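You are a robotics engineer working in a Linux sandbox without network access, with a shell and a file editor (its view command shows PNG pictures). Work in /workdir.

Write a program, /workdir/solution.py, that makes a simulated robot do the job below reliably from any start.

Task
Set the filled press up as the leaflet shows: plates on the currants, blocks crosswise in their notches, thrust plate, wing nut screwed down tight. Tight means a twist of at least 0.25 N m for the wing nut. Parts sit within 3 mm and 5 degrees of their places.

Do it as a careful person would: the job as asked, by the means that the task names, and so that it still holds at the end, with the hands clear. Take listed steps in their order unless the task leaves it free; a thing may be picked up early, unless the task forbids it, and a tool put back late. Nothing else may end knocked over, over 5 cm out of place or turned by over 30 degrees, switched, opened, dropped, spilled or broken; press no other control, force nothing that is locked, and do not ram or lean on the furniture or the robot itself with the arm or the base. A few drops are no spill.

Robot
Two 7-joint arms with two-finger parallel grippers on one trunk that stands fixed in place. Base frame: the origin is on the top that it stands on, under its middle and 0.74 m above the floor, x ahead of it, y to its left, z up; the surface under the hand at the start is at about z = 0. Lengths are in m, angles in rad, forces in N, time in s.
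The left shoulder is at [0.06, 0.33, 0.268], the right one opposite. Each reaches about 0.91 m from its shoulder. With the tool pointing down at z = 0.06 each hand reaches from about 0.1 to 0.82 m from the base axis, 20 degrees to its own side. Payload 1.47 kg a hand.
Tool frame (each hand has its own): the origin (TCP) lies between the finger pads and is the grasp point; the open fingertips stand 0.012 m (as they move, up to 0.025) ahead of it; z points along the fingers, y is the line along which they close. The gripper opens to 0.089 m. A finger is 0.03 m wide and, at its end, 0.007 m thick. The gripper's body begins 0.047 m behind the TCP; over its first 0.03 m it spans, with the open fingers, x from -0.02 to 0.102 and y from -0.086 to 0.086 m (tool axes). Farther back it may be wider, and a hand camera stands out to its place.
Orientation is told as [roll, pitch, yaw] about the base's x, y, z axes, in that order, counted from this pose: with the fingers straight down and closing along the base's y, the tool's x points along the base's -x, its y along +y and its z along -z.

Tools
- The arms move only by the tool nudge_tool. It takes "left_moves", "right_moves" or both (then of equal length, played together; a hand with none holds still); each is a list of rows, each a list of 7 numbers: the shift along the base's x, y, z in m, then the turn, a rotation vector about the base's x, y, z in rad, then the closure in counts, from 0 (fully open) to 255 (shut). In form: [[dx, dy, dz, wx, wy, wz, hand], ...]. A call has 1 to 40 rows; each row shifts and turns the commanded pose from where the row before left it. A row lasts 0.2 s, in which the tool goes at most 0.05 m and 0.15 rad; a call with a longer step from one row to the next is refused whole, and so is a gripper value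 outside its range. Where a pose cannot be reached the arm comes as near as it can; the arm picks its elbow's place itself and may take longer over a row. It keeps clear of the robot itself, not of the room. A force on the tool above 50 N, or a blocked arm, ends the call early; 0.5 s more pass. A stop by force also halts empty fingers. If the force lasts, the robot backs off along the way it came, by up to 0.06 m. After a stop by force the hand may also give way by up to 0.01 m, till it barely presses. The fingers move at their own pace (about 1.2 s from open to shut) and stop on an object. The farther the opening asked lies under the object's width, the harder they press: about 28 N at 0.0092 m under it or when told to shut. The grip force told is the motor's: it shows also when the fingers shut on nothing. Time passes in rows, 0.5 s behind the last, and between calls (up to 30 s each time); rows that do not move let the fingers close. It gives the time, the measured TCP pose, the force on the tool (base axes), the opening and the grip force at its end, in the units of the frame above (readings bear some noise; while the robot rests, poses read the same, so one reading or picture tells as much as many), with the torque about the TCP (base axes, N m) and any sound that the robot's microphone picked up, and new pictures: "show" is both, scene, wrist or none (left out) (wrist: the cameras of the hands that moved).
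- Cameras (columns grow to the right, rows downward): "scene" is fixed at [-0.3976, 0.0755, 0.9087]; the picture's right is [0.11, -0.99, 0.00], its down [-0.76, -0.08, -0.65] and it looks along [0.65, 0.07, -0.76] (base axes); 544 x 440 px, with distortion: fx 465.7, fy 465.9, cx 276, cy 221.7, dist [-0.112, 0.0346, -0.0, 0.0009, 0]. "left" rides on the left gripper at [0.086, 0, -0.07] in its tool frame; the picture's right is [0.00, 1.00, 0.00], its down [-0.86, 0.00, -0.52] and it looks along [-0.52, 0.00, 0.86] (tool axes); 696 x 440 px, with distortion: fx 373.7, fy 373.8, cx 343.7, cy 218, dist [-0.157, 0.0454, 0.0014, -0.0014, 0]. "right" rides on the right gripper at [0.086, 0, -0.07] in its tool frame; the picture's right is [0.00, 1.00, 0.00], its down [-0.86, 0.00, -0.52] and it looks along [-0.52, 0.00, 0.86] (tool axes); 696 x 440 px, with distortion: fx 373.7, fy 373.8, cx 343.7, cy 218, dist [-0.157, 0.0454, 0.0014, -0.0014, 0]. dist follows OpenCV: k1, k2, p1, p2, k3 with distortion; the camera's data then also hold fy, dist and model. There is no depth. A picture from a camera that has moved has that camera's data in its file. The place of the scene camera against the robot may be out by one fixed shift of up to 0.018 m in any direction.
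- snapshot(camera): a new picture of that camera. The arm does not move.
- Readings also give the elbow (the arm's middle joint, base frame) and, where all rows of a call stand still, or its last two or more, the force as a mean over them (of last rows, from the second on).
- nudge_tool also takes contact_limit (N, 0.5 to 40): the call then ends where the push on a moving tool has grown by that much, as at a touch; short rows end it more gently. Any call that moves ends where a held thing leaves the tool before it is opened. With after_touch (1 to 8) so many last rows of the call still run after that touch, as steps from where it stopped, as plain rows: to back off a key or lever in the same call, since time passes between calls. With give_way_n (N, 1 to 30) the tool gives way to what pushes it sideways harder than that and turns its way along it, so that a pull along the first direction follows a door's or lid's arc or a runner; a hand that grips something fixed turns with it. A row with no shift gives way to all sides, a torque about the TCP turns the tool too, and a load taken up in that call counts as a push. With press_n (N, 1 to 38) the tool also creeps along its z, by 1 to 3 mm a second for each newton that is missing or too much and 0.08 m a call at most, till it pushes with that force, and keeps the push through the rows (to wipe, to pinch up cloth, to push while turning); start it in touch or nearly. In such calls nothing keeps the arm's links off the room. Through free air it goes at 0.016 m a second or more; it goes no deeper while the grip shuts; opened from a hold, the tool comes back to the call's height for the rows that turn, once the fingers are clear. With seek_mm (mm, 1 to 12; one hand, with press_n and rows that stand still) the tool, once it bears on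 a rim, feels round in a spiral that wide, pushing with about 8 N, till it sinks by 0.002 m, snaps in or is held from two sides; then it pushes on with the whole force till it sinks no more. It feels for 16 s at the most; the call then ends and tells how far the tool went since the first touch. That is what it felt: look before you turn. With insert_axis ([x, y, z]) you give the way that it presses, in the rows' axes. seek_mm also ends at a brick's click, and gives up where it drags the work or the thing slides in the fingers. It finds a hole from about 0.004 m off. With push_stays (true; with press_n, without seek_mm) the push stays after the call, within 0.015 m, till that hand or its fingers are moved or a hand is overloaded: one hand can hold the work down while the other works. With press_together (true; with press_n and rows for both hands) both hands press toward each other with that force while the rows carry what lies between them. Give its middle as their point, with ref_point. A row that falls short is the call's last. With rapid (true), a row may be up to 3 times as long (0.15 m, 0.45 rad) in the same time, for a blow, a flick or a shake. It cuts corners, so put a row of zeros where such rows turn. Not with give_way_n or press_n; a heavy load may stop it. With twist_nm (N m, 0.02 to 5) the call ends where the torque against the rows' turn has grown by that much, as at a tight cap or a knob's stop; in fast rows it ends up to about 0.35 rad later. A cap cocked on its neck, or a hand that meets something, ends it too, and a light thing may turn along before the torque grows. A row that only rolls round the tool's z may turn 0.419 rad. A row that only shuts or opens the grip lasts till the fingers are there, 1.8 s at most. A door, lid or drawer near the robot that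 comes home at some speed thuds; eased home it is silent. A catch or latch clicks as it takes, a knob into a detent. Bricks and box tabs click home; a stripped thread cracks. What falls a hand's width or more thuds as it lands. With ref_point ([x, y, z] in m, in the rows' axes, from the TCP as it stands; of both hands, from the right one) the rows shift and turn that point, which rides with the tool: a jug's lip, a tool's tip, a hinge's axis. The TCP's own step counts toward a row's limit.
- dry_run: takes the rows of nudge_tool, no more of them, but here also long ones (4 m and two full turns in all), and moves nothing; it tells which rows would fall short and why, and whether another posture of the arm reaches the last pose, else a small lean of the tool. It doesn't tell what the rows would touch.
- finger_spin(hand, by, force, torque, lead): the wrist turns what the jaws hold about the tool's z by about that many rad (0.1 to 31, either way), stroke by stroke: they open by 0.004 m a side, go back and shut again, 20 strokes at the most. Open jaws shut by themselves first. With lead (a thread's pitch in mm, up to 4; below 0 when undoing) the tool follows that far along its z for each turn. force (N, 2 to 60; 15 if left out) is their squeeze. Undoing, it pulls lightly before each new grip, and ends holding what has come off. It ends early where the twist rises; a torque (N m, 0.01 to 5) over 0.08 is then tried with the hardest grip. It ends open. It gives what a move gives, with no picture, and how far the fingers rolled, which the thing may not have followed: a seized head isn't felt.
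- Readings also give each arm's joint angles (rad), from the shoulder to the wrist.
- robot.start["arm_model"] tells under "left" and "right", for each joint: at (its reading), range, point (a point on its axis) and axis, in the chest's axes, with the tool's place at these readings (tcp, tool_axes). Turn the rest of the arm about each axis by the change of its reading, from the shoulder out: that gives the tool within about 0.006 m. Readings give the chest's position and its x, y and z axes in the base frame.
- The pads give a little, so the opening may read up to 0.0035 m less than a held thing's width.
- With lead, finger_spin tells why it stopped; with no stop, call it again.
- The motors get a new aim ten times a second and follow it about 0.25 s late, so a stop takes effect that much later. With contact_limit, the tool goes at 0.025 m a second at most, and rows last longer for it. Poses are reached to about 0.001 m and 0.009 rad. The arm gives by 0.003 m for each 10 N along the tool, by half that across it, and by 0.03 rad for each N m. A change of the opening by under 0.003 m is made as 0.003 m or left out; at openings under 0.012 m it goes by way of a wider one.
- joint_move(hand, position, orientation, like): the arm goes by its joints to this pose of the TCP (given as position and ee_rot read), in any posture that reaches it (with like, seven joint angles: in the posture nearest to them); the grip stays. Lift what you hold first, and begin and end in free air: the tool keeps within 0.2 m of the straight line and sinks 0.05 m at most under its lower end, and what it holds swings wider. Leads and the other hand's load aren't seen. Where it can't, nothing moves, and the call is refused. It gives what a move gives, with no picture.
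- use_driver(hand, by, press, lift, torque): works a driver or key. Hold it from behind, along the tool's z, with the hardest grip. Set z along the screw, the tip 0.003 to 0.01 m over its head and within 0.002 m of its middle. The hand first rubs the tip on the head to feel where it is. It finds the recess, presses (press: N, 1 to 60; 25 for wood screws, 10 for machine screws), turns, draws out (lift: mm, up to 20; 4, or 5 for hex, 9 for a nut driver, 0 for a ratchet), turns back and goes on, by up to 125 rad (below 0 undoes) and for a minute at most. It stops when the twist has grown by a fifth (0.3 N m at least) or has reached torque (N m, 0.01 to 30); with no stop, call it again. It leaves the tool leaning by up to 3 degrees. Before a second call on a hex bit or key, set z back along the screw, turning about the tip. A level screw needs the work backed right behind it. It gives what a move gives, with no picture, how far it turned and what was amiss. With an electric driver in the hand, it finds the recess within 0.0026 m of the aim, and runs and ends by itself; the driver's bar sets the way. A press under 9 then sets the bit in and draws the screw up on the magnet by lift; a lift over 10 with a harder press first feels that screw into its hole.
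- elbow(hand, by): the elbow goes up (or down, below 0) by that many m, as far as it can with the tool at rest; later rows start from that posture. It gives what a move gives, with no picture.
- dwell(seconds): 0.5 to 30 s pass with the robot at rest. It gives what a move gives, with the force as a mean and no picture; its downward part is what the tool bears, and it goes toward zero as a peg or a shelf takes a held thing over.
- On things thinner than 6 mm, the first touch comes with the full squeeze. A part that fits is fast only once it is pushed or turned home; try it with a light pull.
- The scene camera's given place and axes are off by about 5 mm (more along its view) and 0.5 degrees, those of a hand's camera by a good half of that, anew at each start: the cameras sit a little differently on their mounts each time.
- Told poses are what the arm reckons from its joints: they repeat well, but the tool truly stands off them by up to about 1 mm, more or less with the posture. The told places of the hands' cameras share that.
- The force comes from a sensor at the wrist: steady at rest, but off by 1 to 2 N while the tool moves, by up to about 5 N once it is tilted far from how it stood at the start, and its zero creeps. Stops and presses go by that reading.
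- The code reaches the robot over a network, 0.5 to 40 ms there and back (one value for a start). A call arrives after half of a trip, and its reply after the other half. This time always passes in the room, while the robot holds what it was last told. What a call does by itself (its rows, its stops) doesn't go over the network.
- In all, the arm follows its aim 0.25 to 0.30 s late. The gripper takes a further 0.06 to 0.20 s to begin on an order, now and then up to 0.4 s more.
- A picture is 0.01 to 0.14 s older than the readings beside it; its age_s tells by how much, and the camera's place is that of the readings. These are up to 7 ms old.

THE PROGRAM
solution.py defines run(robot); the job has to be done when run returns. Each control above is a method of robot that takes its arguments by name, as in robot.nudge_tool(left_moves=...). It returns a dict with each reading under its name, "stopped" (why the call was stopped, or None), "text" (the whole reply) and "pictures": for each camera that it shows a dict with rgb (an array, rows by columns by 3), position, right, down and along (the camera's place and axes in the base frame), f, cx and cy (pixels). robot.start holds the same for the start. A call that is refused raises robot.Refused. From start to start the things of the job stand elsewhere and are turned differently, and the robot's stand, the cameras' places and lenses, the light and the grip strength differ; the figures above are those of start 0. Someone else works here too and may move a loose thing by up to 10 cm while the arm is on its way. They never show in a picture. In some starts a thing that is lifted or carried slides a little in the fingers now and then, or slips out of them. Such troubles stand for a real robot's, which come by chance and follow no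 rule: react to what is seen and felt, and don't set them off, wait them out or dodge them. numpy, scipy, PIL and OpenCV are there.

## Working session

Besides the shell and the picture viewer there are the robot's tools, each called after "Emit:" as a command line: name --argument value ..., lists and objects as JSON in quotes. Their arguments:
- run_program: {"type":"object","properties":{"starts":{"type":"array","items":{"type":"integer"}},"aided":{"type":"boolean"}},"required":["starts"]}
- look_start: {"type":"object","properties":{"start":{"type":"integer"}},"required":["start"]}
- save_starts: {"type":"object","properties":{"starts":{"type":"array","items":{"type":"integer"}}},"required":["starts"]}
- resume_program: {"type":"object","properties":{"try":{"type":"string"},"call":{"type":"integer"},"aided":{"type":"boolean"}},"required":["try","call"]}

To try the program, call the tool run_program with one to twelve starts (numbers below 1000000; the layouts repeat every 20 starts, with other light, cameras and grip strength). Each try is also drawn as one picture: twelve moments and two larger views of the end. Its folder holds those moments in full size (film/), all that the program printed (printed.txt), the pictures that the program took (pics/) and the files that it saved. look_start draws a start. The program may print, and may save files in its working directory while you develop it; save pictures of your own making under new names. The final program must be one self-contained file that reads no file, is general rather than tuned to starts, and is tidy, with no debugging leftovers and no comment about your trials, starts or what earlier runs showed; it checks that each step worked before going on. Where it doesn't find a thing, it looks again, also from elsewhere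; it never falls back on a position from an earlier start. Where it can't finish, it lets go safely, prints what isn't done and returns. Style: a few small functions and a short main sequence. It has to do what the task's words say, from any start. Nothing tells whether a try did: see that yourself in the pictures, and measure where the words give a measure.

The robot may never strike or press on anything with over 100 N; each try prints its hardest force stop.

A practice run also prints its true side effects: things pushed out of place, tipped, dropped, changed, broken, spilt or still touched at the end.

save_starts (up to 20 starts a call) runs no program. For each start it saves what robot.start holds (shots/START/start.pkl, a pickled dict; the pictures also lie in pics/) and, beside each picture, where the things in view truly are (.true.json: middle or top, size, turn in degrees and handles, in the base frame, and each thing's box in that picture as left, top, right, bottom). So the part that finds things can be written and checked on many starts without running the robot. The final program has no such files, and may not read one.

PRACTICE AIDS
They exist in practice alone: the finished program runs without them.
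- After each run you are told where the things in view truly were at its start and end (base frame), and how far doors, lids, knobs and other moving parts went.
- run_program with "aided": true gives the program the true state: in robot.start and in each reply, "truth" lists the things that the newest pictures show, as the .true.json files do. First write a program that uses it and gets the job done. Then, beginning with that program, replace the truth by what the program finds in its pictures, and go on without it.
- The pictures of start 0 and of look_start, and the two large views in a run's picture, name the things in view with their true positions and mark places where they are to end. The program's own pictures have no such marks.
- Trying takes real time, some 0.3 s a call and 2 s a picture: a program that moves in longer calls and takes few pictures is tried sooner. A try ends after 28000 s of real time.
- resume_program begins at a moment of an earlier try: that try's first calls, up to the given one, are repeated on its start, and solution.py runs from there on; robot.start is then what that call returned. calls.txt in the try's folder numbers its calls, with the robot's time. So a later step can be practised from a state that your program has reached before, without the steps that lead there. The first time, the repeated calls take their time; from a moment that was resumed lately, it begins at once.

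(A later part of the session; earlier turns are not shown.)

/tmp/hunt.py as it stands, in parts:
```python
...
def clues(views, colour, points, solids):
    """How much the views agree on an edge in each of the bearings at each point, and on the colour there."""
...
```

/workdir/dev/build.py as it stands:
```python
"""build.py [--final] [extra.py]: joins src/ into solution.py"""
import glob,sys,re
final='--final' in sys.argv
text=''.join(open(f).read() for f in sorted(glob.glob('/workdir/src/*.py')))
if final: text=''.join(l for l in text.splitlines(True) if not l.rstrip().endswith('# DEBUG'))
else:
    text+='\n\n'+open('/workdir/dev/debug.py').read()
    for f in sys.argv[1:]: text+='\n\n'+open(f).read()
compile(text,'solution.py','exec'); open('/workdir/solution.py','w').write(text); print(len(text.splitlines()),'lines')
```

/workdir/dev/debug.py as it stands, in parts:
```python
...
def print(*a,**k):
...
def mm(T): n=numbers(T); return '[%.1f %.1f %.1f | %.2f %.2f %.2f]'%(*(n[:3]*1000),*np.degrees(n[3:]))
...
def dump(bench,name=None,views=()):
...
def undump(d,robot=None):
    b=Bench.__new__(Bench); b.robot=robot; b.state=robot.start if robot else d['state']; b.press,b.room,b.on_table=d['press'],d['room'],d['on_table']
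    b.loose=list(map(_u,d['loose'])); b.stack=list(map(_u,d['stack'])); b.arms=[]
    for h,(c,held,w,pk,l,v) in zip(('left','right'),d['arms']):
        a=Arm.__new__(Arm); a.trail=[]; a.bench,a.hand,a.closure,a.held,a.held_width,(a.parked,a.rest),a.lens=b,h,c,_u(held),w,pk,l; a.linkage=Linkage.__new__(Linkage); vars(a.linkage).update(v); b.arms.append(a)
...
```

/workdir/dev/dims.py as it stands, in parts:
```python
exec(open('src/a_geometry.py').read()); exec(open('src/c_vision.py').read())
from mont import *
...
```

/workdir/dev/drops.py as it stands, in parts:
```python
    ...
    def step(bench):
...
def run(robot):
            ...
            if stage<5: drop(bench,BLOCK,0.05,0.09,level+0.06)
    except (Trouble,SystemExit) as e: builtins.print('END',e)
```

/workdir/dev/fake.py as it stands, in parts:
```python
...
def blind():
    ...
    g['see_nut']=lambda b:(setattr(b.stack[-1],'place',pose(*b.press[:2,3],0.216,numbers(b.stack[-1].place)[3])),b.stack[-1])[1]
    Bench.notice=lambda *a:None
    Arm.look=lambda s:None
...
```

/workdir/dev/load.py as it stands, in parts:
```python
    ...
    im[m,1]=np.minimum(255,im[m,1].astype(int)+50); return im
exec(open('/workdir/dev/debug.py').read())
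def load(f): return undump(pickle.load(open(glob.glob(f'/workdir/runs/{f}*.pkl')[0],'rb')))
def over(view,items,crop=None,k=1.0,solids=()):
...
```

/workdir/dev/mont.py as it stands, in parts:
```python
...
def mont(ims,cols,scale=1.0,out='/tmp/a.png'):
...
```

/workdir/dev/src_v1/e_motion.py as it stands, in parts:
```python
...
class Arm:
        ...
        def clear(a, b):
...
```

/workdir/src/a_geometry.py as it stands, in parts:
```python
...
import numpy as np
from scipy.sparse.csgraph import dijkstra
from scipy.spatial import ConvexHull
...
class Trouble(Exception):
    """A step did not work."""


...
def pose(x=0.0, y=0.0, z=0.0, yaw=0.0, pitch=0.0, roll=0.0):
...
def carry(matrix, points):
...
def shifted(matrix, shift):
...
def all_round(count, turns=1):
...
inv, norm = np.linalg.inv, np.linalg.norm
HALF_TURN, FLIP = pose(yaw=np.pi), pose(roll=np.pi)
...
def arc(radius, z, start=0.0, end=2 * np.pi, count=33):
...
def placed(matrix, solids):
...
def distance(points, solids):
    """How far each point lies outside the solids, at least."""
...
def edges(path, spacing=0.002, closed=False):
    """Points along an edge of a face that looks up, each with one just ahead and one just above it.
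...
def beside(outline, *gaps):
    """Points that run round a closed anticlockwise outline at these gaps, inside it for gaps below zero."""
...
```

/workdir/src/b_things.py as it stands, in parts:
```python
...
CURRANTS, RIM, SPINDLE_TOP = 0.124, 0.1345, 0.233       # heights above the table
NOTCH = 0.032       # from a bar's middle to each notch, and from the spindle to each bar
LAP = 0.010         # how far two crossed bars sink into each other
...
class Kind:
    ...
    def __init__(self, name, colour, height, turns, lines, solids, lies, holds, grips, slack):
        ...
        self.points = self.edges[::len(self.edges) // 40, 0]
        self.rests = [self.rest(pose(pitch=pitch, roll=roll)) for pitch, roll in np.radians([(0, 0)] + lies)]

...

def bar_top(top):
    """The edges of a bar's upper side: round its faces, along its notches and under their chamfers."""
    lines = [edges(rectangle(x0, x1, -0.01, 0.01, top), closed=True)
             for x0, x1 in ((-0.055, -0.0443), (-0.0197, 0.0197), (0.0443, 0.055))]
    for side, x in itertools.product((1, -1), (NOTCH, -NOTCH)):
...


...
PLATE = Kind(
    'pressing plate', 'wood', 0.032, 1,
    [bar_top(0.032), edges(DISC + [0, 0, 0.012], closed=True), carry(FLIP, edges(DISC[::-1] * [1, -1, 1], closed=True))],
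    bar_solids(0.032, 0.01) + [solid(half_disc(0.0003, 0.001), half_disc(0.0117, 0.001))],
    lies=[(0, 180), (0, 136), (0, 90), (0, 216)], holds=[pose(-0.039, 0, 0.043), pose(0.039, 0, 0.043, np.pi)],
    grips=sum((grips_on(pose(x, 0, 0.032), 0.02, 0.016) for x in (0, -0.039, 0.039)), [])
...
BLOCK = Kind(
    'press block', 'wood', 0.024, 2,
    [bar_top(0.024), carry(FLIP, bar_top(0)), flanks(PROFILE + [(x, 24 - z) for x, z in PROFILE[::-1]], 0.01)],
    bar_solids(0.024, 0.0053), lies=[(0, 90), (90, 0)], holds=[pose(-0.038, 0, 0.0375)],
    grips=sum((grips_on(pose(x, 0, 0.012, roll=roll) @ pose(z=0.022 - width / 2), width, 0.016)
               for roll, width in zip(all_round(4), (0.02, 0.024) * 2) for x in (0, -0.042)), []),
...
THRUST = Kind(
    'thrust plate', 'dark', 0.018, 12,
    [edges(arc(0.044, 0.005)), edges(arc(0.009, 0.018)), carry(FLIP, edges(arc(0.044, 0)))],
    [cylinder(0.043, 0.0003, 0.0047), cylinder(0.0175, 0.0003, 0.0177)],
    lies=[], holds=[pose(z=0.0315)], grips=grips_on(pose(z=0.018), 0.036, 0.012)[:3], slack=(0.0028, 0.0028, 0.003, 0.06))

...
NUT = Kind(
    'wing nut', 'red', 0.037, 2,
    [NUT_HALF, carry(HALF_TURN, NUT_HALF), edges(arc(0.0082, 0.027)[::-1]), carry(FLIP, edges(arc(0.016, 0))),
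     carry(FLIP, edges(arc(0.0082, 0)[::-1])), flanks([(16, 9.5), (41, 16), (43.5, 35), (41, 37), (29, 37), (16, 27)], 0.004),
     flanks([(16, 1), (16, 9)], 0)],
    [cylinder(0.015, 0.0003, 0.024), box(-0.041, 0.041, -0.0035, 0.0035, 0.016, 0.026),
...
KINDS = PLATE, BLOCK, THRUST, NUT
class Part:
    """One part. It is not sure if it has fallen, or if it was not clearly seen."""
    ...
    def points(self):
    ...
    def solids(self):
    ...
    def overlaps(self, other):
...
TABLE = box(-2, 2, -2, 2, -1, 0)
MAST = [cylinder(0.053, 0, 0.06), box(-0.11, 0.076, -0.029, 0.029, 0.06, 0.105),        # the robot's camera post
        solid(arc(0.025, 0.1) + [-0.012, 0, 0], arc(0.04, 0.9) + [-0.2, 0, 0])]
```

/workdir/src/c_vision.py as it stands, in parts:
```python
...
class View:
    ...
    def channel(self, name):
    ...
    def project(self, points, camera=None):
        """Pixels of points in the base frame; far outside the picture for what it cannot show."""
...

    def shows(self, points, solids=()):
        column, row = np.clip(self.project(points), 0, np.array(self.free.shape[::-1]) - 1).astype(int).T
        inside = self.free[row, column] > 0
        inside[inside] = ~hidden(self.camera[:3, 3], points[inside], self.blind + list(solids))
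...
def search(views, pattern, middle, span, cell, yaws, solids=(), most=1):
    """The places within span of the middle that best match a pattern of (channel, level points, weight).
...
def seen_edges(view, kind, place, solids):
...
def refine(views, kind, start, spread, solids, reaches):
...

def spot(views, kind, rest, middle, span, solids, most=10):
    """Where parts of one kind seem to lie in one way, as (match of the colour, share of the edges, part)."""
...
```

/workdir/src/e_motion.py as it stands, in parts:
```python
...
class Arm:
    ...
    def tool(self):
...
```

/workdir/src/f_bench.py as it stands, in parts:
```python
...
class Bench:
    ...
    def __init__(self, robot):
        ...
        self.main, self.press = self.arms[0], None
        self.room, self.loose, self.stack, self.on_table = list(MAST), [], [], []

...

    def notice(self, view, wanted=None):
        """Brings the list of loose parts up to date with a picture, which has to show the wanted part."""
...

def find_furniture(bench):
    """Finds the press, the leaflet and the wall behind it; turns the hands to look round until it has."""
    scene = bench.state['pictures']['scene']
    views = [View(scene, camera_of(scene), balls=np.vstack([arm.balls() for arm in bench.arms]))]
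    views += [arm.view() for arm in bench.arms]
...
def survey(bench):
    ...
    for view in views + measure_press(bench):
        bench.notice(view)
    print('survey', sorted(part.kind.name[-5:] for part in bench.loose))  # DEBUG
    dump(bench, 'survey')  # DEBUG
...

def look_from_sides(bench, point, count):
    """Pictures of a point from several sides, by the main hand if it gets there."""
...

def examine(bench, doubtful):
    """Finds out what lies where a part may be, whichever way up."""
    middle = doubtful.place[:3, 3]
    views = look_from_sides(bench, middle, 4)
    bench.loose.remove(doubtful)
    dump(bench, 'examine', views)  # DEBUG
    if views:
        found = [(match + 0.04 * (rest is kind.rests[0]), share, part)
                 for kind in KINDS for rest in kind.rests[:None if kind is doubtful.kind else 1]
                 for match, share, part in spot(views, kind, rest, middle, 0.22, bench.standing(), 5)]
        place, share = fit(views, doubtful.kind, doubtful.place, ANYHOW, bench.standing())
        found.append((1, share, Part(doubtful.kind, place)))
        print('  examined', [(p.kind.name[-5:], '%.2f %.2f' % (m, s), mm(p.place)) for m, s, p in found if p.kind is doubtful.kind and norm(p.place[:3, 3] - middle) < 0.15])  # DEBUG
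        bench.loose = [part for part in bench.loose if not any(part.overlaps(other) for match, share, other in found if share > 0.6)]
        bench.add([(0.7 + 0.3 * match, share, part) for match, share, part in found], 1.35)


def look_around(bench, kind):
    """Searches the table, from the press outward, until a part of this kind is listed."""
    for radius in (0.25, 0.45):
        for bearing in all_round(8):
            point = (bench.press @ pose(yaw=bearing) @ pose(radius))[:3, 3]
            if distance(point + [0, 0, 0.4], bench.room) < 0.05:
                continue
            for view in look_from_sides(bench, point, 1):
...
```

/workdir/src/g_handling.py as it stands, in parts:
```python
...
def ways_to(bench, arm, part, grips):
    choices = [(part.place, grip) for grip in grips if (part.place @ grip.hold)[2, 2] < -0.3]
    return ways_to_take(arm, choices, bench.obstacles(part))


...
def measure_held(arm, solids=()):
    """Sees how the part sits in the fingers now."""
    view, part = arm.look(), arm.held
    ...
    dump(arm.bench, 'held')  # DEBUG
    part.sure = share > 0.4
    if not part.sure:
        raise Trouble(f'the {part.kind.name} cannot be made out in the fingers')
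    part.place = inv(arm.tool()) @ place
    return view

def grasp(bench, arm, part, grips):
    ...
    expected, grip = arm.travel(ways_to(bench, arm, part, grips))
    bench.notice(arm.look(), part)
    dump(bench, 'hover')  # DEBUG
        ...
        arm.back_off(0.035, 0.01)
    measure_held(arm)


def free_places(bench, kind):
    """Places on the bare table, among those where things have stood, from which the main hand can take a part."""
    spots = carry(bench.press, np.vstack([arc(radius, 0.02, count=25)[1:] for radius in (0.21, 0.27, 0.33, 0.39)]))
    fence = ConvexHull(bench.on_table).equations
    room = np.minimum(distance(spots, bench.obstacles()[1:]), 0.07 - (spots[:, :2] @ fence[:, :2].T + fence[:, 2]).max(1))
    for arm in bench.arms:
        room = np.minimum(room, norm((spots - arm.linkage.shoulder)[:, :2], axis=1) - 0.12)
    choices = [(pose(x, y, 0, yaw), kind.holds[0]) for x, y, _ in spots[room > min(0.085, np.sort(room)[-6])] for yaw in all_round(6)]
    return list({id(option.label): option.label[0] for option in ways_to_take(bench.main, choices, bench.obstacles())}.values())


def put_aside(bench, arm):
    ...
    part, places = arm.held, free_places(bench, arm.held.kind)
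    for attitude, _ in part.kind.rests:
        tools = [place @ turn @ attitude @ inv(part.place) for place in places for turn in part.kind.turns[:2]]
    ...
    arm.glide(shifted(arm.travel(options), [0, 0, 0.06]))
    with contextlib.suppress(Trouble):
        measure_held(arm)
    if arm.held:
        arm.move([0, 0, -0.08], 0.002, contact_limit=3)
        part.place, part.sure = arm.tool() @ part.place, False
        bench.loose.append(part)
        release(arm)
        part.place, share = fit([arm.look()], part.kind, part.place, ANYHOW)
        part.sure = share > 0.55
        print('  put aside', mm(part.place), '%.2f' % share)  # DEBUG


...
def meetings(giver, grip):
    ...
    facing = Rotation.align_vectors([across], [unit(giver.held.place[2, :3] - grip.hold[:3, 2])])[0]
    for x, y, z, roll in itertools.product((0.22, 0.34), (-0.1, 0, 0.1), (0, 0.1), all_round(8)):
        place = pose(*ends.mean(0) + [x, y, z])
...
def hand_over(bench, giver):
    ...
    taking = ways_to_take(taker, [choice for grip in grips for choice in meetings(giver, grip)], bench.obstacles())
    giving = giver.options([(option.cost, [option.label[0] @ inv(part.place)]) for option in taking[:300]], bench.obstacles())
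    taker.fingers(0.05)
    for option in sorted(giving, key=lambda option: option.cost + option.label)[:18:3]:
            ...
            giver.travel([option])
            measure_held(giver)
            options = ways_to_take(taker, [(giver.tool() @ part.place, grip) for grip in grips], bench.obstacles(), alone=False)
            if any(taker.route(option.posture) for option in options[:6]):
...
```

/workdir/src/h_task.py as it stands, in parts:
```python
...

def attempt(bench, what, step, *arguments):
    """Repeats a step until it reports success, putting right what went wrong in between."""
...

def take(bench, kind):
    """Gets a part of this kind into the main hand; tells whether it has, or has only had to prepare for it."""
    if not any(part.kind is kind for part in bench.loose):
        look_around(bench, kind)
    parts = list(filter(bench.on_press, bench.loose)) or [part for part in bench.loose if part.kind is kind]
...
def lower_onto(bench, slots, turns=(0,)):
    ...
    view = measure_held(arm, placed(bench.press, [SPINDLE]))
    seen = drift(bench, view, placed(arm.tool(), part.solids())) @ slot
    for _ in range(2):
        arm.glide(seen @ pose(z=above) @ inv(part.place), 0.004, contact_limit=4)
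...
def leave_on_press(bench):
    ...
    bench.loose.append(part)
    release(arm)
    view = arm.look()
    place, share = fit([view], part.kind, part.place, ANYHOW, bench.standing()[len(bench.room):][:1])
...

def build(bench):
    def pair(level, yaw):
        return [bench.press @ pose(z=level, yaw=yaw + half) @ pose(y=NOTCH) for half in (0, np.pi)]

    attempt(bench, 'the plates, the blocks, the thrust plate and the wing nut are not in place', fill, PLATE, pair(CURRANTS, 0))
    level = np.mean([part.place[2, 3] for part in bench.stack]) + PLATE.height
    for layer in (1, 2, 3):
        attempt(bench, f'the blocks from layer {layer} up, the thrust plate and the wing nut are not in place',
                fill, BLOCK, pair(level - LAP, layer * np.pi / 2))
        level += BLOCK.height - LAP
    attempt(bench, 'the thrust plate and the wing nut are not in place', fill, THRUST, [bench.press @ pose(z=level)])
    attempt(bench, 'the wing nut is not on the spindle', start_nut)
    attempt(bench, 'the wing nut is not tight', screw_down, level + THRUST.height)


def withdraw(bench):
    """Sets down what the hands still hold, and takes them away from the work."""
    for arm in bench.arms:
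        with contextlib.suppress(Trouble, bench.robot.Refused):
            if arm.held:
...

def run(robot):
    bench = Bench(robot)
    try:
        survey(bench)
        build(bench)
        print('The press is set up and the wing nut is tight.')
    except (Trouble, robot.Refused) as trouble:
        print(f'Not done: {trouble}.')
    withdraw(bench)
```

```bash
cd /workdir && python3 - <<'E'
def sub(p,a,b):
    s=open(p).read(); assert s.count(a)==1,(p,a,s.count(a)); open(p,'w').write(s.replace(a,b))
def cut(p,a,b,new):
    s=open(p).read(); i=s.index(a); j=s.index(b,i) if b else len(s); open(p,'w').write(s[:i]+new+s[j:])
p='src/a_geometry.py'
sub(p,'from scipy.sparse','from scipy.ndimage import binary_dilation\nfrom scipy.sparse')
sub(p,'''    """A step did not work."""
''','''    """A step did not work, and may be tried again."""


class Impasse(Exception):
    """The job cannot go on."""
''')
p='src/b_things.py'
cut(p,"        self.rests = [self.rest(","\n\n\ndef bar_top",'''        attitudes = [pose(pitch=pitch, roll=roll) for pitch, roll in np.radians([(0, 0)] + lies)]
        self.rests = [shifted(attitude, [0, 0, -carry(attitude, self.edges[:, 0])[:, 2].min()]) for attitude in attitudes]
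        outline = self.edges[ConvexHull(self.edges[:, 0, :2]).vertices, 0]
        outline[:, 2] = outline[:, 2].mean()
        self.pattern = [(colour, beside(outline, -0.003), 1), (colour, beside(outline, 0.012, 0.02), -1)]''')
sub(p,'''[edges(arc(0.044, 0.005)), edges(arc(0.009, 0.018)), carry(FLIP, edges(arc(0.044, 0)))],''',
 '''[edges(arc(0.044, 0.005)), edges(arc(0.009, 0.018))] + [carry(FLIP, edges(arc(radius, 0))) for radius in (0.044, 0.009)],''')
sub(p,"lies=[], holds","lies=[(0, 180)], holds")
p='src/c_vision.py'
cut(p,"def spot(",None,'''def spot(views, kind, middle, span, solids):
    """Where parts of one kind seem to stand upright on the table, as (match of the colour, share of the edges, part)."""
    found, centre = [], pose(*kind.pattern[0][1].mean(0)[:2])
    for match, guess in search(views, kind.pattern, middle, span, span / 130, [0] if kind.round else all_round(60), solids, 10):
        if match > 0.5:
            starts = [guess] + [guess @ centre @ HALF_TURN @ inv(centre)] * (kind is PLATE)
            place, share = max((fit(views, kind, start, ON_TABLE, solids) for start in starts), key=lambda fitted: fitted[1])
            found.append((match, share, Part(kind, place)))
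    return found


# A part that has fallen may lie anywhere and anyhow. It is looked for in a grid of voxels, with edges in these directions.
VOXEL, GRID = 0.004, (181, 181, 105)
DIRECTIONS = np.vstack([arc(1, 0, 0, np.pi, 9)[:-1], arc(0.87, 0.5, count=13)[:-1], arc(0.45, 0.89, count=7)[:-1]])


def colour_clues(view, colour, points):
    column, row = view.pixels(points)
    return view.channel(colour)[row, column]


def edge_clues(view, colour, points):
    """For each direction and point, how near the picture has an edge that would run so."""
    across, down = (cv2.Sobel(1000 * view.channel(colour + ' edge'), -1, *order) for order in ((1, 0), (0, 1)))
    plain, slope = cv2.Canny(np.int16(across), np.int16(down), 40, 80, L2gradient=True) == 0, np.arctan2(across, -down)
    ways = np.array([cv2.distanceTransform(np.uint8(plain | (abs(np.cos(slope - angle)) < 0.93)), cv2.DIST_L2, 3)
                     for angle in all_round(8, 2)])
    (column, row), here = view.pixels(points), view.project(points)
    slopes = np.array([np.arctan2(*(view.project(points + 0.001 * way) - here).T[::-1]) for way in DIRECTIONS])
    return np.maximum(1 - ways[np.rint(slopes * 8 / np.pi).astype(int) % 8, row, column] / 6, 0)


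def agreement(views, clues, colour, points, solids):
    shown = [view.shows(points, solids) for view in views]
    return sum(clues(view, colour, points) * there for view, there in zip(views, shown)) / (sum(shown) + 0.3)


def unknown_matter(views, colour, where, solids):
    """The voxels outside the solids that have the colour in all views, and a volume of their edges in each direction."""
    layers = np.arange(np.prod(GRID), dtype=np.int32).reshape(GRID)[20:-20, 20:-20, 20:-20].reshape(GRID[0] - 40, -1)
    matter, volume = np.zeros(np.prod(GRID), bool), np.zeros((len(DIRECTIONS), np.prod(GRID)), np.uint8)
    for layer in layers:
        layer = layer[sum(colour_clues(view, colour, where(layer)) for view in views) > 1.2]
        layer = layer[abs(distance(where(layer), solids + [TABLE]) - 0.035) < 0.036]
        matter[layer] = agreement(views, colour_clues, colour, where(layer), solids) > 0.6
    near = np.flatnonzero(binary_dilation(matter.reshape(GRID)))
    apart = distance(where(near), solids + [TABLE]) > 0.002
    volume[:, near] = agreement(views, edge_clues, colour, where(near), solids) ** 2 * np.where(apart, 100, 30)
    return near[apart & matter[near]], volume


def hunt(views, kind, middle, solids):
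    """Parts of one kind near the middle in any attitude, as spot() gives them."""
    def where(voxels):
        return [*middle[:2], 0] + VOXEL * (np.transpose(np.unravel_index(voxels, GRID)) - [GRID[0] // 2, GRID[1] // 2, 20])

    matter, volume = unknown_matter(views, kind.colour, where, solids)
    random, centre, guesses = np.random.default_rng(0), kind.points.mean(0), []
    for rest, spread in list(itertools.product(kind.rests, (0.01, 0.15, 0.4))) * (1200 // len(kind.rests)) * (len(matter) > 0):
        attitude = (pose(0, 0, 0, random.uniform(0, 2 * np.pi), *random.normal(0, spread, 2)) @ rest)[:3, :3]
        lines = (random.permutation(kind.edges) - centre) @ attitude.T
        lines = lines[np.argsort(lines[:, 2, 2] - lines[:, 0, 2] < 0.4e-4, kind='stable')[:64]]
        cells = np.rint(lines[:, 0] / VOXEL).astype(int) @ [GRID[1] * GRID[2], GRID[2], 1]
        cells += abs((lines[:, 1] - lines[:, 0]) @ DIRECTIONS.T).argmax(1) * volume.shape[1]
        likely = matter[np.argsort(volume.ravel()[cells[:12, None] + matter].sum(0, dtype=np.int16), kind='stable')[-600:]]
        scores = volume.ravel()[cells[:, None] + likely].sum(0)
        guesses.append((scores.max(), where(likely[scores.argmax()]), attitude))
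    spots, fits = [], []
    for _, at, attitude in sorted(guesses, key=lambda guess: guess[0], reverse=True):
        if len(spots) < 24 and sum(norm(at - other) < 0.015 for other in spots) < 6:
            spots.append(at)
            start = np.block([[attitude, (at - attitude @ centre)[:, None]], [np.eye(4)[3]]])
            fits.append(refine(views, kind, start, 2 * np.array(ANYHOW[0]), solids, (9, 6, 4, 2.5, 2)))
    fits = [fit(views, kind, place, ANYHOW, solids) for place, _ in sorted(fits, key=lambda fitted: -fitted[1])[:5]]
    print('  hunted', len(matter), [('%.2f' % share, mm(place)) for place, share in fits][:3])  # DEBUG
    return [(1, share, Part(kind, place)) for place, share in fits if share > 0.55]
''')
sub(p,'''    def shows(self, points, solids=()):
        column, row = np.clip(self.project(points), 0, np.array(self.free.shape[::-1]) - 1).astype(int).T
''','''    def pixels(self, points):
        return np.clip(self.project(points) + 0.5, 0, np.array(self.free.shape[::-1]) - 1).astype(int).T

    def shows(self, points, solids=()):
        column, row = self.pixels(points)
''')
p='src/f_bench.py'
cut(p,"    def notice(self","\n\n\ndef find_furniture",'''    def notice(self, views, wanted=None, fallen=None):
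        """Brings the list of loose parts up to date with pictures, which have to show the wanted part.

        The fallen part is looked for all round its place, in any attitude.
        """
        solids, (eye, along) = self.standing(), views[0].camera[:3, [3, 2]].T
        middle, span = (fallen.place[:3, 3], 0.3) if fallen else (eye + along * eye[2] / max(-along[2], 0.6), min(0.5, 1.3 * eye[2]))
        plain = [part for part in self.loose if part is wanted or part.sure and any(
            norm((part.place - view.camera)[:3, 3]) < 0.5 and view.shows(part.points() + [0, 0, 0.002], solids).mean() > 0.9
            for view in views)]
        self.loose = [part for part in self.loose if part not in plain and part is not fallen]
        found = [seen for kind in KINDS for seen in spot(views, kind, middle, span, solids)]
        for part in plain + [fallen] * bool(fallen):
            flat = part.place[2, 2] > 0.999 and abs(part.place[2, 3]) < 0.001
            part.place, share = fit(views, part.kind, part.place, ON_TABLE if flat else ANYHOW, solids)
            found += [(1.1, share, part)] if share > 0.5 else []
        if fallen:
            fallen.sure = True
            found += hunt(views, fallen.kind, middle, solids + [faces for _, share, part in found if share > 0.7 for faces in part.solids()])
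        for match, share, part in sorted(found, key=lambda seen: -0.5 * seen[0] - seen[1]):
            near = min(norm(part.place[:3, 3] - arm.linkage.shoulder) for arm in self.arms) < 0.95
            if near and match + share > 1.25 and not any(part.overlaps(other) for other in self.loose + self.stack):
                self.loose.append(part)
                self.on_table.append(part.place[:2, 3])''')
sub(p,"        bench.notice(view)\n    print('survey'","        bench.notice([view])\n    print('survey'")
cut(p,"def look_from_sides",None,'''def examine(bench, doubtful):
    """Looks from four sides at where a part may be, and lists what lies there, whichever way up."""
    for arm in (bench.main, bench.main.other()):
        arm.other().park()
        arm.fingers(0.089)
        views = [view for side in all_round(4) for view in look_at(bench, arm, doubtful.place[:3, 3], side + all_round(3, 4))]
        if len(views) > 1:
            dump(bench, 'examine', views)  # DEBUG
            bench.notice(views, fallen=doubtful)
            print('  examined', [mm(p.place) for p in bench.loose if p.kind is doubtful.kind])  # DEBUG
            return
    bench.loose = [part for part in bench.loose if part is not doubtful]


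def look_around(bench, kind):
    """Searches the press and the table round it until a part of this kind is listed."""
    spots = [pose(z=RIM)] + [pose(yaw=bearing) @ pose(radius) for radius, count in ((0.28, 6), (0.55, 10)) for bearing in all_round(count)]
    for place in bench.press @ np.array(spots):
        if distance(place[:3, 3] + [0, 0, 0.4], bench.room) > 0.05:
            examine(bench, Part(kind, place))
        if any(part.kind is kind for part in bench.loose):
            return
    raise Impasse(f'a {kind.name} is nowhere to be seen')
''')
sub(p,"self.room, self.loose, self.stack, self.on_table = list(MAST), [], [], []","""self.room, self.loose, self.stack = list(MAST), [], []
        self.on_table, self.blocked = [], []        # points where the table is known to be; tool poses that could not be reached""")
p='src/g_handling.py'
sub(p,"bench.notice(arm.look(), part)","bench.notice([arm.look()], part)")
sub(p,'''    choices = [(part.place, grip) for grip in grips if (part.place @ grip.hold)[2, 2] < -0.3]
''','''    choices = [(part.place, grip) for grip in grips if (part.place @ grip.hold)[2, 2] < -0.3
               and sum(abs(part.place @ grip.hold - tool).max() < 0.03 for tool in bench.blocked) < 2]
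''')
sub(p,'''        release(arm)
        raise Trouble(f'the {kind.name} was not between''','''        arm.bench.blocked.append(place @ grip.hold)
        release(arm)
        raise Trouble(f'the {kind.name} was not between''')
sub(p,'''    part.sure = share > 0.4
    if not part.sure:
        raise Trouble(f'the {part.kind.name} cannot be made out in the fingers')
    part.place = inv(arm.tool()) @ place
    return view''','''    part.sure = share > 0.4
    if part.sure:
        part.place = inv(arm.tool()) @ place
    return view''')
sub(p,'''"""Sees how the part sits in the fingers now."""''','''"""Sees how the part sits in the fingers now, if the camera shows it."""''')
sub(p,'''    with contextlib.suppress(Trouble):
        measure_held(arm)
    if arm.held:
        arm.move([0, 0, -0.08], 0.002, contact_limit=3)
        part.place, part.sure = arm.tool() @ part.place, False
        bench.loose.append(part)
        release(arm)
        part.place, share = fit([arm.look()], part.kind, part.place, ANYHOW)
        part.sure = share > 0.55
        print('  put aside', mm(part.place), '%.2f' % share)  # DEBUG
''','''    measure_held(arm)
    arm.move([0, 0, -0.08], 0.002, contact_limit=3)
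    part.place, part.sure = arm.tool() @ part.place, False
    bench.loose.append(part)
    release(arm)
    part.place, share = fit([arm.look()], part.kind, part.place, ANYHOW)
    part.sure = share > 0.55
    print('  put aside', mm(part.place), '%.2f' % share)  # DEBUG
''')
sub(p,'''                with contextlib.suppress(Trouble):
                    measure_held(giver)
''','''                measure_held(giver)
''')
sub(p,'''    return list({id(option.label): option.label[0] for option in ways_to_take(bench.main, choices, bench.obstacles())}.values())
''','''    options = ways_to_take(bench.main, choices, bench.obstacles())
    return {id(option.label): (option.label[0], option.cost) for option in reversed(options)}.values()
''')
sub(p,'''from which the main hand can take a part."""''','''with the main hand's cost of taking a part there."""''')
cut(p,"    for attitude, _ in part.kind.rests:","    measure_held(arm)\n    arm.move([0, 0, -0.08]",'''    for rest in part.kind.rests:
        tools = [(place @ turn @ rest @ inv(part.place), cost) for place, cost in places for turn in part.kind.turns[:2]]
        ways = [((tool, cost), [shifted(tool, [0, 0, 0.06]), shifted(tool, [0, 0, 0.004]), tool @ pose(z=-0.1)]) for tool, cost in tools]
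        options = sorted(arm.options(ways, bench.obstacles()), key=lambda option: option.cost + 2 * option.label[1])
        if options:
            break
    arm.glide(shifted(arm.travel(options)[0], [0, 0, 0.06]))
''')
sub(p,'''itertools.product((0.22, 0.34), (-0.1, 0, 0.1), (0, 0.1), all_round(8)):''','''itertools.product((0.2, 0.32), (-0.2, -0.1, 0, 0.1, 0.2), (-0.13, -0.05, 0.08), all_round(8)):''')
sub(p,'''    giving = giver.options([(option.cost, [option.label[0] @ inv(part.place)]) for option in taking[:300]], bench.obstacles())
''','''    ways = [(cost + 3 * place[2, 3] + (norm((place - bench.press)[:2, 3]) < 0.17), [place @ inv(part.place)]) for cost, (place, _), _ in taking]
    giving = giver.options(sorted(ways, key=lambda way: way[0])[:400], bench.obstacles())
''')
p='src/h_task.py'
sub(p,'''    seen = drift(bench, view, placed(arm.tool(), part.solids())) @ slot
''','''    if not part.sure:
        raise Trouble(f'the {part.kind.name} cannot be made out in the fingers')
    seen = drift(bench, view, placed(arm.tool(), part.solids())) @ slot
''')
cut(p,"def attempt(","\n\n\ndef take",'''def attempt(bench, step, *arguments):
    """Repeats a step until it reports success, putting right what went wrong in between."""
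    for _ in range(24):
        try:
            for arm in bench.arms:
                if arm.held:
                    put_aside(bench, arm)
            for part in [part for part in bench.loose if not part.sure]:
                examine(bench, part)
            if step(bench, *arguments):
                return
        except (Trouble, bench.robot.Refused) as trouble:
            print(f'Trying again: {trouble}.')
            dump(bench, 'trouble')  # DEBUG
    raise Impasse('the step keeps failing')''')
cut(p,"def build(","\n\n\ndef withdraw",'''def build(bench):
    """Does the steps of the job, and names each when it is done."""
    def pair(level, yaw):
        return [bench.press @ pose(z=level, yaw=yaw + half) @ pose(y=NOTCH) for half in (0, np.pi)]

    yield attempt(bench, fill, PLATE, pair(CURRANTS, 0))
    level = np.mean([part.place[2, 3] for part in bench.stack]) + PLATE.height
    for layer in (1, 2, 3):
        yield attempt(bench, fill, BLOCK, pair(level - LAP, layer * np.pi / 2))
        level += BLOCK.height - LAP
    yield attempt(bench, fill, THRUST, [bench.press @ pose(z=level)])
    yield attempt(bench, start_nut)
    yield attempt(bench, screw_down, level + THRUST.height)''')
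cut(p,"def run(",None,'''def run(robot):
    bench = Bench(robot)
    to_do = ['the plates', 'the first layer of blocks', 'the second layer', 'the third layer', 'the thrust plate',
             'setting the wing nut on', 'tightening it']
    try:
        survey(bench)
        for _ in build(bench):
            to_do.pop(0)
        print('The press is set up and the wing nut is tight.')
    except (Impasse, Trouble, robot.Refused) as trouble:
        print(f'Not done: {", ".join(to_do)}; {trouble}.')
    withdraw(bench)
''')
p='dev/debug.py'
sub(p,"b.arms=[]\n","b.arms=[]; b.blocked=[]\n")
p='dev/fake.py'
sub(p,"Bench.notice=lambda *a:None","Bench.notice=lambda *a,**k:None")
sub('/tmp/t.py',"build(b);","list(build(b));")
sub('/tmp/t.py',"(Trouble,SystemExit)","(Trouble,Impasse,SystemExit)")
E
cat > /tmp/t5.py <<'E'
exec(open('/workdir/dev/load.py').read())
import warnings; warnings.simplefilter('ignore')
F=sorted(glob.glob('/workdir/runs/020_start*/*_drop.pkl'))
LOG=[]; print=lambda *a,**k:LOG.append(a); P=builtins.print
MID={PLATE:[0,0.003,0.016],BLOCK:[0,0,0.012],THRUST:[0,0,0.009],NUT:[0,0,0.018]}
for f in F:
    if sys.argv[1:] and not any(a in f for a in sys.argv[1:]): continue
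    b=undump(pickle.load(open(f,'rb'))); k,point,at,seen=b.state['drop']; kind=KINDS[k]
    T=np.array(list({tuple(np.round(t['centre'],3)) for s in seen for t in s if t['name']==kind.name})).reshape(-1,3)
    known=[carry(p.place,MID[kind]) for p in b.loose+b.stack if p.kind is kind]
    new=[t for t in T if all(norm(t-q)>0.013 for q in known)]
    t=time.time(); LOG.clear(); b.notice(b.views,fallen=Part(kind,pose(*point),False))
    mine=[p for p in b.loose if p.kind is kind]
    err=[min([round(norm(carry(p.place,MID[kind])-t)*1000) for p in mine]+[999]) for t in new]
    false=[mm(p.place) for p in mine if min([norm(carry(p.place,MID[kind])-t) for t in list(T)+known]+[1])>0.01]
    P(f.split('start')[1][:-9],kind.name,[((t*1000).round().astype(int).tolist(),round(norm(t[:2]-point[:2])*1000)) for t in new],'err',err,'false',false,'t%.0f'%(time.time()-t),[x[0] for x in LOG[-1][2]],LOG[-1][2][0][1][-22:] if LOG[-1][2] else '',flush=True)
E
export OMP_NUM_THREADS=1; (timeout 560 python3 /tmp/t5.py start0/ start1/ start10/ start12/ start3/ > /tmp/o1.txt 2>&1 & timeout 560 python3 /tmp/t5.py start5/ start6/ start7/ start8/ start9/ > /tmp/o2.txt 2>&1; wait); cat /tmp/o1.txt /tmp/o2.txt | cut -c1-250
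```

```text
0/0087 press block [([200, 228, 12], 109)] err [1] false [] t33 ['0.83', '0.83', '0.82'] | -100.57 -0.03 -1.71]
0/0118 wing nut [([720, 391, 18], 391)] err [422] false ['[391.2 123.7 62.1 | -153.91 0.73 111.78]'] t21 ['0.57', '0.77', '0.35']  | 53.11 -54.86 62.28]
0/0139 thrust plate [([514, 607, 9], 411)] err [718] false ['[75.2 53.4 127.6 | 12.19 -6.81 -5.89]'] t22 ['0.83', '0.00', '0.00'] 6 | 12.19 -6.81 -5.89]
0/0159 press block [] err [] false ['[199.8 228.3 0.6 | 79.39 0.01 0.92]', '[575.2 237.9 -0.0 | -126.16 0.00 0.00]'] t23 ['0.82', '0.80', '0.47'] .5 | 79.31 -0.06 0.99]
1/0045 pressing plate [([422, 263, 150], 18)] err [19] false ['[420.9 260.6 146.1 | 154.67 -5.45 172.13]'] t28 ['0.66', '0.66', '0.67'] .3 | -25.36 5.00 7.75]
1/0066 pressing plate [([422, 263, 150], 139), ([583, 526, 20], 217)] err [335, 2] false [] t18 ['0.79', '0.78', '0.79'] | 119.29 -0.14 136.32]
1/0090 wing nut [([568, 363, 16], 136)] err [2] false [] t9 ['0.65', '0.62', '0.64'] .6 | 78.20 5.21 94.47]
1/0127 thrust plate [] err [] false [] t13 ['0.48', '0.19', '0.07'] 3 | 48.76 9.42 138.90]
1/0193 press block [] err [] false [] t23 ['0.84', '0.82', '0.84'] 0 | -80.88 0.17 -1.20]
1/0215 press block [] err [] false ['[277.2 7.6 10.5 | 136.12 0.23 91.71]'] t17 ['0.89', '0.90', '0.89'] 5 | 136.10 0.24 91.73]
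10/0130 press block [([400, 248, 180], 11)] err [1] false [] t23 ['0.88', '0.87', '0.89'] 3 | 31.20 -0.14 89.76]
10/0168 wing nut [([204, 325, 16], 224)] err [2] false [] t22 ['0.61', '0.67', '0.65'] | -107.34 11.64 82.36]
10/0190 thrust plate [] err [] false ['[275.7 365.5 19.5 | 25.82 0.14 -179.64]'] t26 ['0.77', '0.77', '0.77']  | 25.82 0.14 -179.64]
10/0212 press block [] err [] false ['[341.5 392.1 0.0 | 110.33 0.30 1.07]', '[467.5 310.9 4.4 | -44.89 -3.94 4.53]'] t28 ['0.85', '0.84', '0.82'] .0 | 110.33 0.30 1.07]
12/0118 press block [([567, 191, 10], 152)] err [1] false [] t33 ['0.93', '0.94', '0.93'] .1 | 33.58 0.15 89.86]
12/0140 wing nut [([215, 276, 16], 177)] err [2] false [] t16 ['0.65', '0.67', '0.66']  | 92.85 -15.52 92.25]
12/0160 thrust plate [] err [] false ['[546.1 368.9 18.5 | 161.67 -0.24 179.81]'] t24 ['0.86', '0.86', '0.87'] | -115.50 0.18 179.71]
12/0180 press block [] err [] false ['[244.5 403.5 -0.0 | 91.80 0.00 0.00]'] t23 ['0.91', '0.91', '0.83'] 9 | 33.64 -0.09 89.45]
3/0065 pressing plate [([215, 236, 17], 146)] err [2] false [] t26 ['0.97', '0.97', '0.97'] 3 | 66.24 0.08 172.97]
3/0086 wing nut [([84, 1690, -722], 1418)] err [999] false ['[403.7 253.6 147.3 | -165.56 51.07 -154.92]'] t12 ['0.49', '0.57', '0.66']  -26.11 50.54 -159.51]
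3/0106 thrust plate [([1640, 946, -731], 1318)] err [999] false ['[572.6 148.0 50.4 | 158.41 46.52 118.59]'] t19 ['0.58', '0.38', '0.37'] | 158.41 46.52 118.59]
3/0127 press block [([595, 157, 12], 200), ([481, 403, 10], 73)] err [1, 1] false [] t12 ['0.94', '0.93', '0.94']  | -93.52 -0.13 90.83]
3/0150 press block [([265, 33, 12], 129), ([595, 157, 12], 228), ([481, 403, 10], 320)] err [0, 1, 248] false [] t18 ['0.33', '0.25', '0.18'] 4 | 76.51 16.03 90.95]
5/0190 press block [([446, 248, 194], 11)] err [0] false [] t29 ['0.92', '0.92', '0.92']  | 167.83 -0.12 90.54]
5/0211 wing nut [([615, 400, 16], 250)] err [2] false [] t20 ['0.85', '0.76', '0.72']  | -64.70 18.75 97.02]
5/0243 thrust plate [([428, 452, 9], 199)] err [2] false [] t25 ['0.88', '0.89', '0.89'] | -154.03 0.04 179.53]
6/0172 press block [([392, 196, 191], 18)] err [1] false [] t23 ['0.94', '0.94', '0.94']  | 130.12 0.94 109.94]
6/0193 wing nut [([628, 215, 16], 199)] err [999] false [] t18 ['0.48', '0.55', '0.52']  | 70.65 48.12 174.47]
6/0214 thrust plate [([-965, 1585, -708], 1903), ([-870, 1761, -696], 1966), ([-1141, 1549, -700], 2010), ([-985, 1580, -731], 1914), ([-941, 1581, -704], 1883)] err [999, 999, 999, 999, 999] false ['[633.6 213.5 -3.6 | 91.53 -39.13 19.30]'] t24 ['0.
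7/0086 press block [([420, -25, 164], 12)] err [1] false [] t25 ['0.88', '0.88', '0.88'] .5 | 92.71 0.64 76.29]
7/0140 wing nut [([533, 92, 16], 122)] err [3] false [] t15 ['0.60', '0.59', '0.61'] .1 | 82.09 3.95 92.38]
7/0179 thrust plate [([-1854, 998, -731], 2537)] err [999] false ['[622.1 -271.6 136.6 | 76.20 22.93 1.40]', '[390.1 -130.9 82.0 | -23.50 48.15 -147.43]', '[642.0 -244.2 82.1 | 126.99 8.17 -36.96]'] t22 ['0.57', '0.54', '0.58']  | 126.99 8.17 -36.96]
7/0238 press block [([419, -25, 164], 62), ([467, 293, 10], 265)] err [227, 2] false [] t22 ['1.00', '1.00', '1.00'] .3 | 49.11 0.03 89.17]
8/0130 press block [([378, 221, 180], 2)] err [1] false [] t28 ['0.86', '0.86', '0.83']  | -97.65 -8.12 10.23]
8/0152 wing nut [([67, 120, 16], 360)] err [999] false [] t17 ['0.41', '0.39', '0.42'] | -176.83 -7.41 80.35]
8/0174 thrust plate [([-2249, 851, -696], 2719), ([-2760, 818, -696], 3214), ([-2843, 723, -731], 3281)] err [999, 999, 999] false ['[451.3 113.6 48.8 | -39.33 55.77 162.39]', '[121.5 96.8 150.5 | -87.20 -11.50 -170.29]'] t21 ['0.67', '0.00', '0.46']
9/0117 press block [([601, 256, 12], 182)] err [1] false [] t33 ['0.32', '0.34', '0.37'] 0 | 32.51 10.12 69.29]
9/0157 wing nut [([827, 405, 16], 426)] err [999] false [] t16 ['0.48', '0.35', '0.37']  | 51.81 46.13 148.21]
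9/0177 thrust plate [([667, 315, 9], 236)] err [2] false [] t28 ['0.86', '0.84', '0.85'] 6 | 118.91 -0.43 3.93]
9/0197 press block [] err [] false ['[454.8 -19.6 0.0 | 42.41 0.00 0.00]'] t28 ['0.95', '0.95', '0.94'] 6 | 156.47 0.43 90.07]
```

```bash
cd /workdir && python3 dev/build.py && cat > /tmp/t6.py <<'E'
exec(open('/workdir/dev/load.py').read())
import warnings; warnings.simplefilter('ignore')
def P6(*n): return pose(*np.array(n[:3])/1000,*np.radians(n[3:]))
cases=[('1/0045',PLATE,[(420.9,260.6,146.1,154.67,-5.45,172.13)]),('0/0118',NUT,[(391.2,123.7,62.1,-153.91,0.73,111.78)]),('0/0139',THRUST,[(75.2,53.4,127.6,12.19,-6.81,-5.89)]),('3/0086',NUT,[(403.7,253.6,147.3,-165.56,51.07,-154.92)])]
ims=[]
for name,kind,Ps in cases:
    b=load('020_start'+name); place=P6(*Ps[0]); sol=b.standing()
    print(name,[len(seen_edges(v,kind,place,sol)) for v in b.views],['%.2f'%refine([v],kind,place,[1e-6]*6,sol,(2,))[1] for v in b.views],'gap',distance(carry(place,kind.edges[:,0]),sol+[TABLE]).min().round(4))
    for v in b.views:
        c=v.project(place[:3,3]); c=np.clip(c,[130,100],[566,340]).astype(int)
        ims.append(over(v,[(kind,place)],(c[0]-130,c[1]-100,c[0]+130,c[1]+100),1.3))
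mont(ims,4)
E
python3 /tmp/t6.py
```

```text
1422 lines
1/0045 [173, 173, 159, 152] ['0.53', '0.53', '0.78', '0.80'] gap -0.0159
0/0118 [0, 0, 28, 28] ['0.00', '0.00', '0.64', '0.71'] gap -0.0178
0/0139 [0, 56, 0, 0] ['0.00', '0.84', '0.00', '0.00'] gap 0.0173
3/0086 [0, 0, 42, 0] ['0.00', '0.00', '0.60', '0.00'] gap -0.0312
```

View /tmp/a.png

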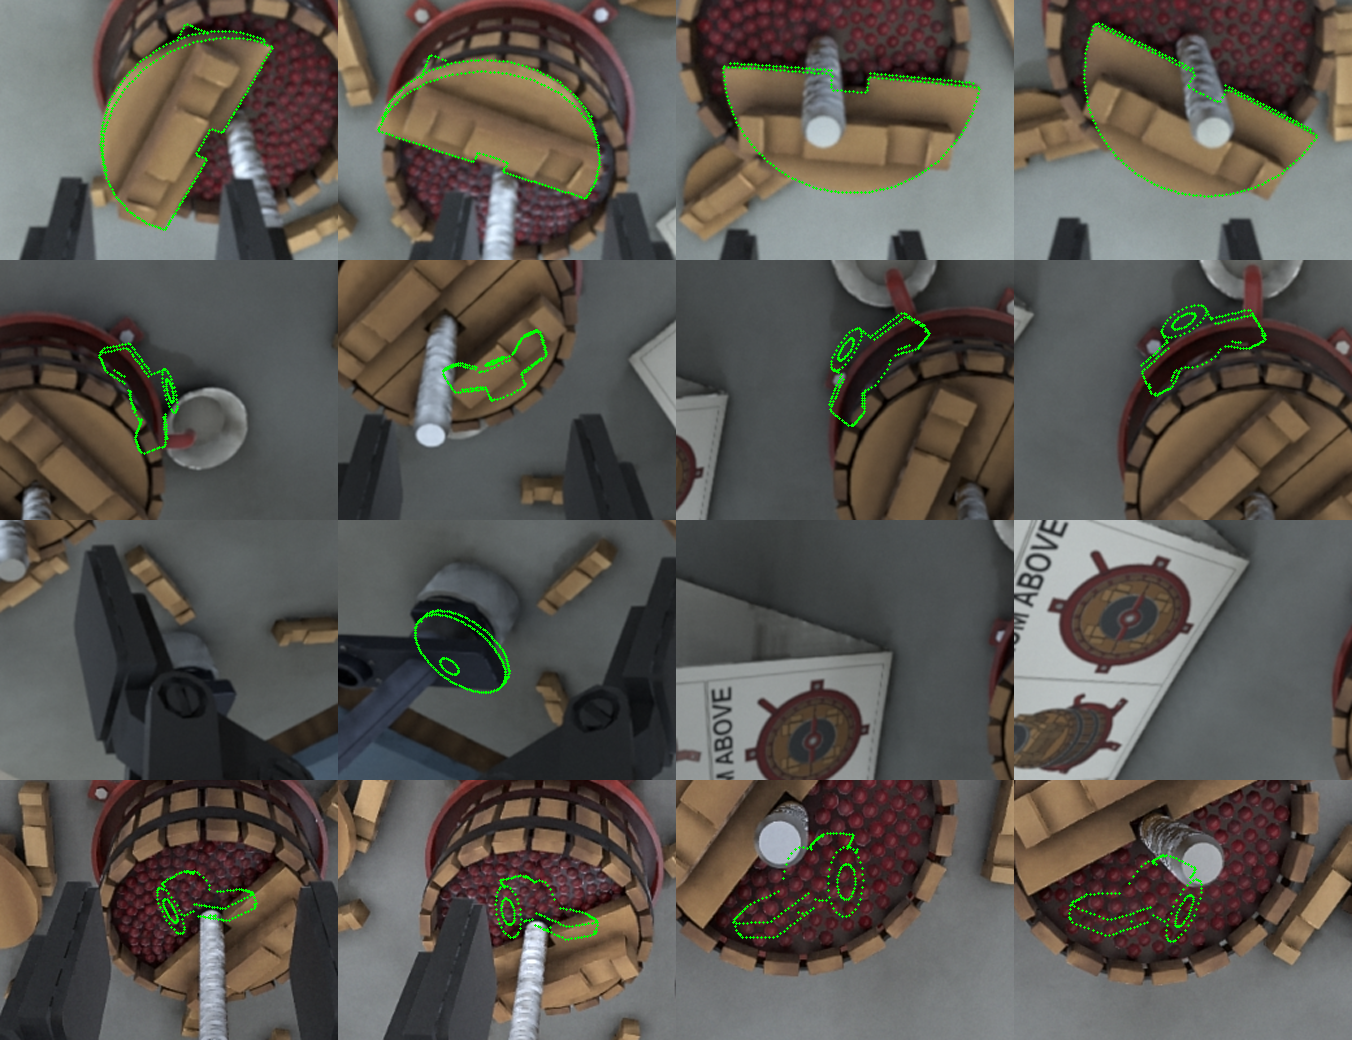

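```bash
cd /workdir && python3 - <<'E'
def sub(p,a,b):
    s=open(p).read(); assert s.count(a)==1,(p,a,s.count(a)); open(p,'w').write(s.replace(a,b))
p='src/c_vision.py'
sub(p,'''    fits = [fit(views, kind, place, ANYHOW, solids) for place, _ in sorted(fits, key=lambda fitted: -fitted[1])[:5]]
''','''
    def judged(place, share):
        gap = distance(carry(place, kind.edges[:, 0]), solids + [TABLE]).min()      # a part neither floats nor sinks in
        witnesses = sum(len(seen_edges(view, kind, place, solids)) > 0 for view in views)
        return place, (share - 12 * max(abs(gap) - 0.005, 0)) * (witnesses > 1)

    fits = sorted(itertools.starmap(judged, fits), key=lambda fitted: -fitted[1])
    fits = [judged(*fit(views, kind, place, ANYHOW, solids)) for place, _ in fits[:5]]
''')
E
cat > /tmp/t6.py <<'E'
exec(open('/workdir/dev/load.py').read())
import warnings; warnings.simplefilter('ignore')
ims=[]
for name,c,yaw,pitch,roll in [('1/0090',(568,363,16),78.2,5.2,94.5),('7/0140',(533,92,16),82.1,4,92.4),('6/0193',(628,215,16),45,0,90),('12/0140',(215,276,16),92.85,-15.5,92)]:
    b=load('020_start'+name); sol=b.standing(); best=(None,0)
    for dy in (0,180):
      for pt in (-16,0,16):
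        R=pose(0,0,0,*np.radians([yaw+dy,pt,90])); st=shifted(R@pose(z=-0.018),np.array(c)/1000)
        best=max(best,fit(b.views,NUT,st,ANYHOW,sol),key=lambda f:f[1])
    place=best[0]; print(name,mm(place),'%.2f'%best[1],carry(place,[0,0,0.018]))
    for v in b.views:
        q=v.project(np.array(c)/1000); w=int(373*0.06/norm(v.camera[:3,3]-np.array(c)/1000)); q=np.clip(q,[w,w*0.8],[696-w,440-w*0.8]).astype(int); h=int(w*0.8)
        ims.append(over(v,[(NUT,place)],(q[0]-w,q[1]-h,q[0]+w,q[1]+h),160/w))
mont(ims,4)
E
python3 /tmp/t6.py
```

```text
1/0090 [548.8 366.8 18.2 | 78.19 5.16 94.08] 0.65 [0.5664 0.363  0.017 ]
7/0140 [512.5 95.5 11.9 | 80.23 -5.59 92.98] 0.62 [0.5302 0.0925 0.0109]
6/0193 [615.5 229.1 14.0 | 46.40 -21.58 75.53] 0.70 [0.627  0.2159 0.0182]
12/0140 [194.8 274.6 16.8 | 93.54 -13.56 92.03] 0.66 [0.2128 0.2758 0.0161]
```

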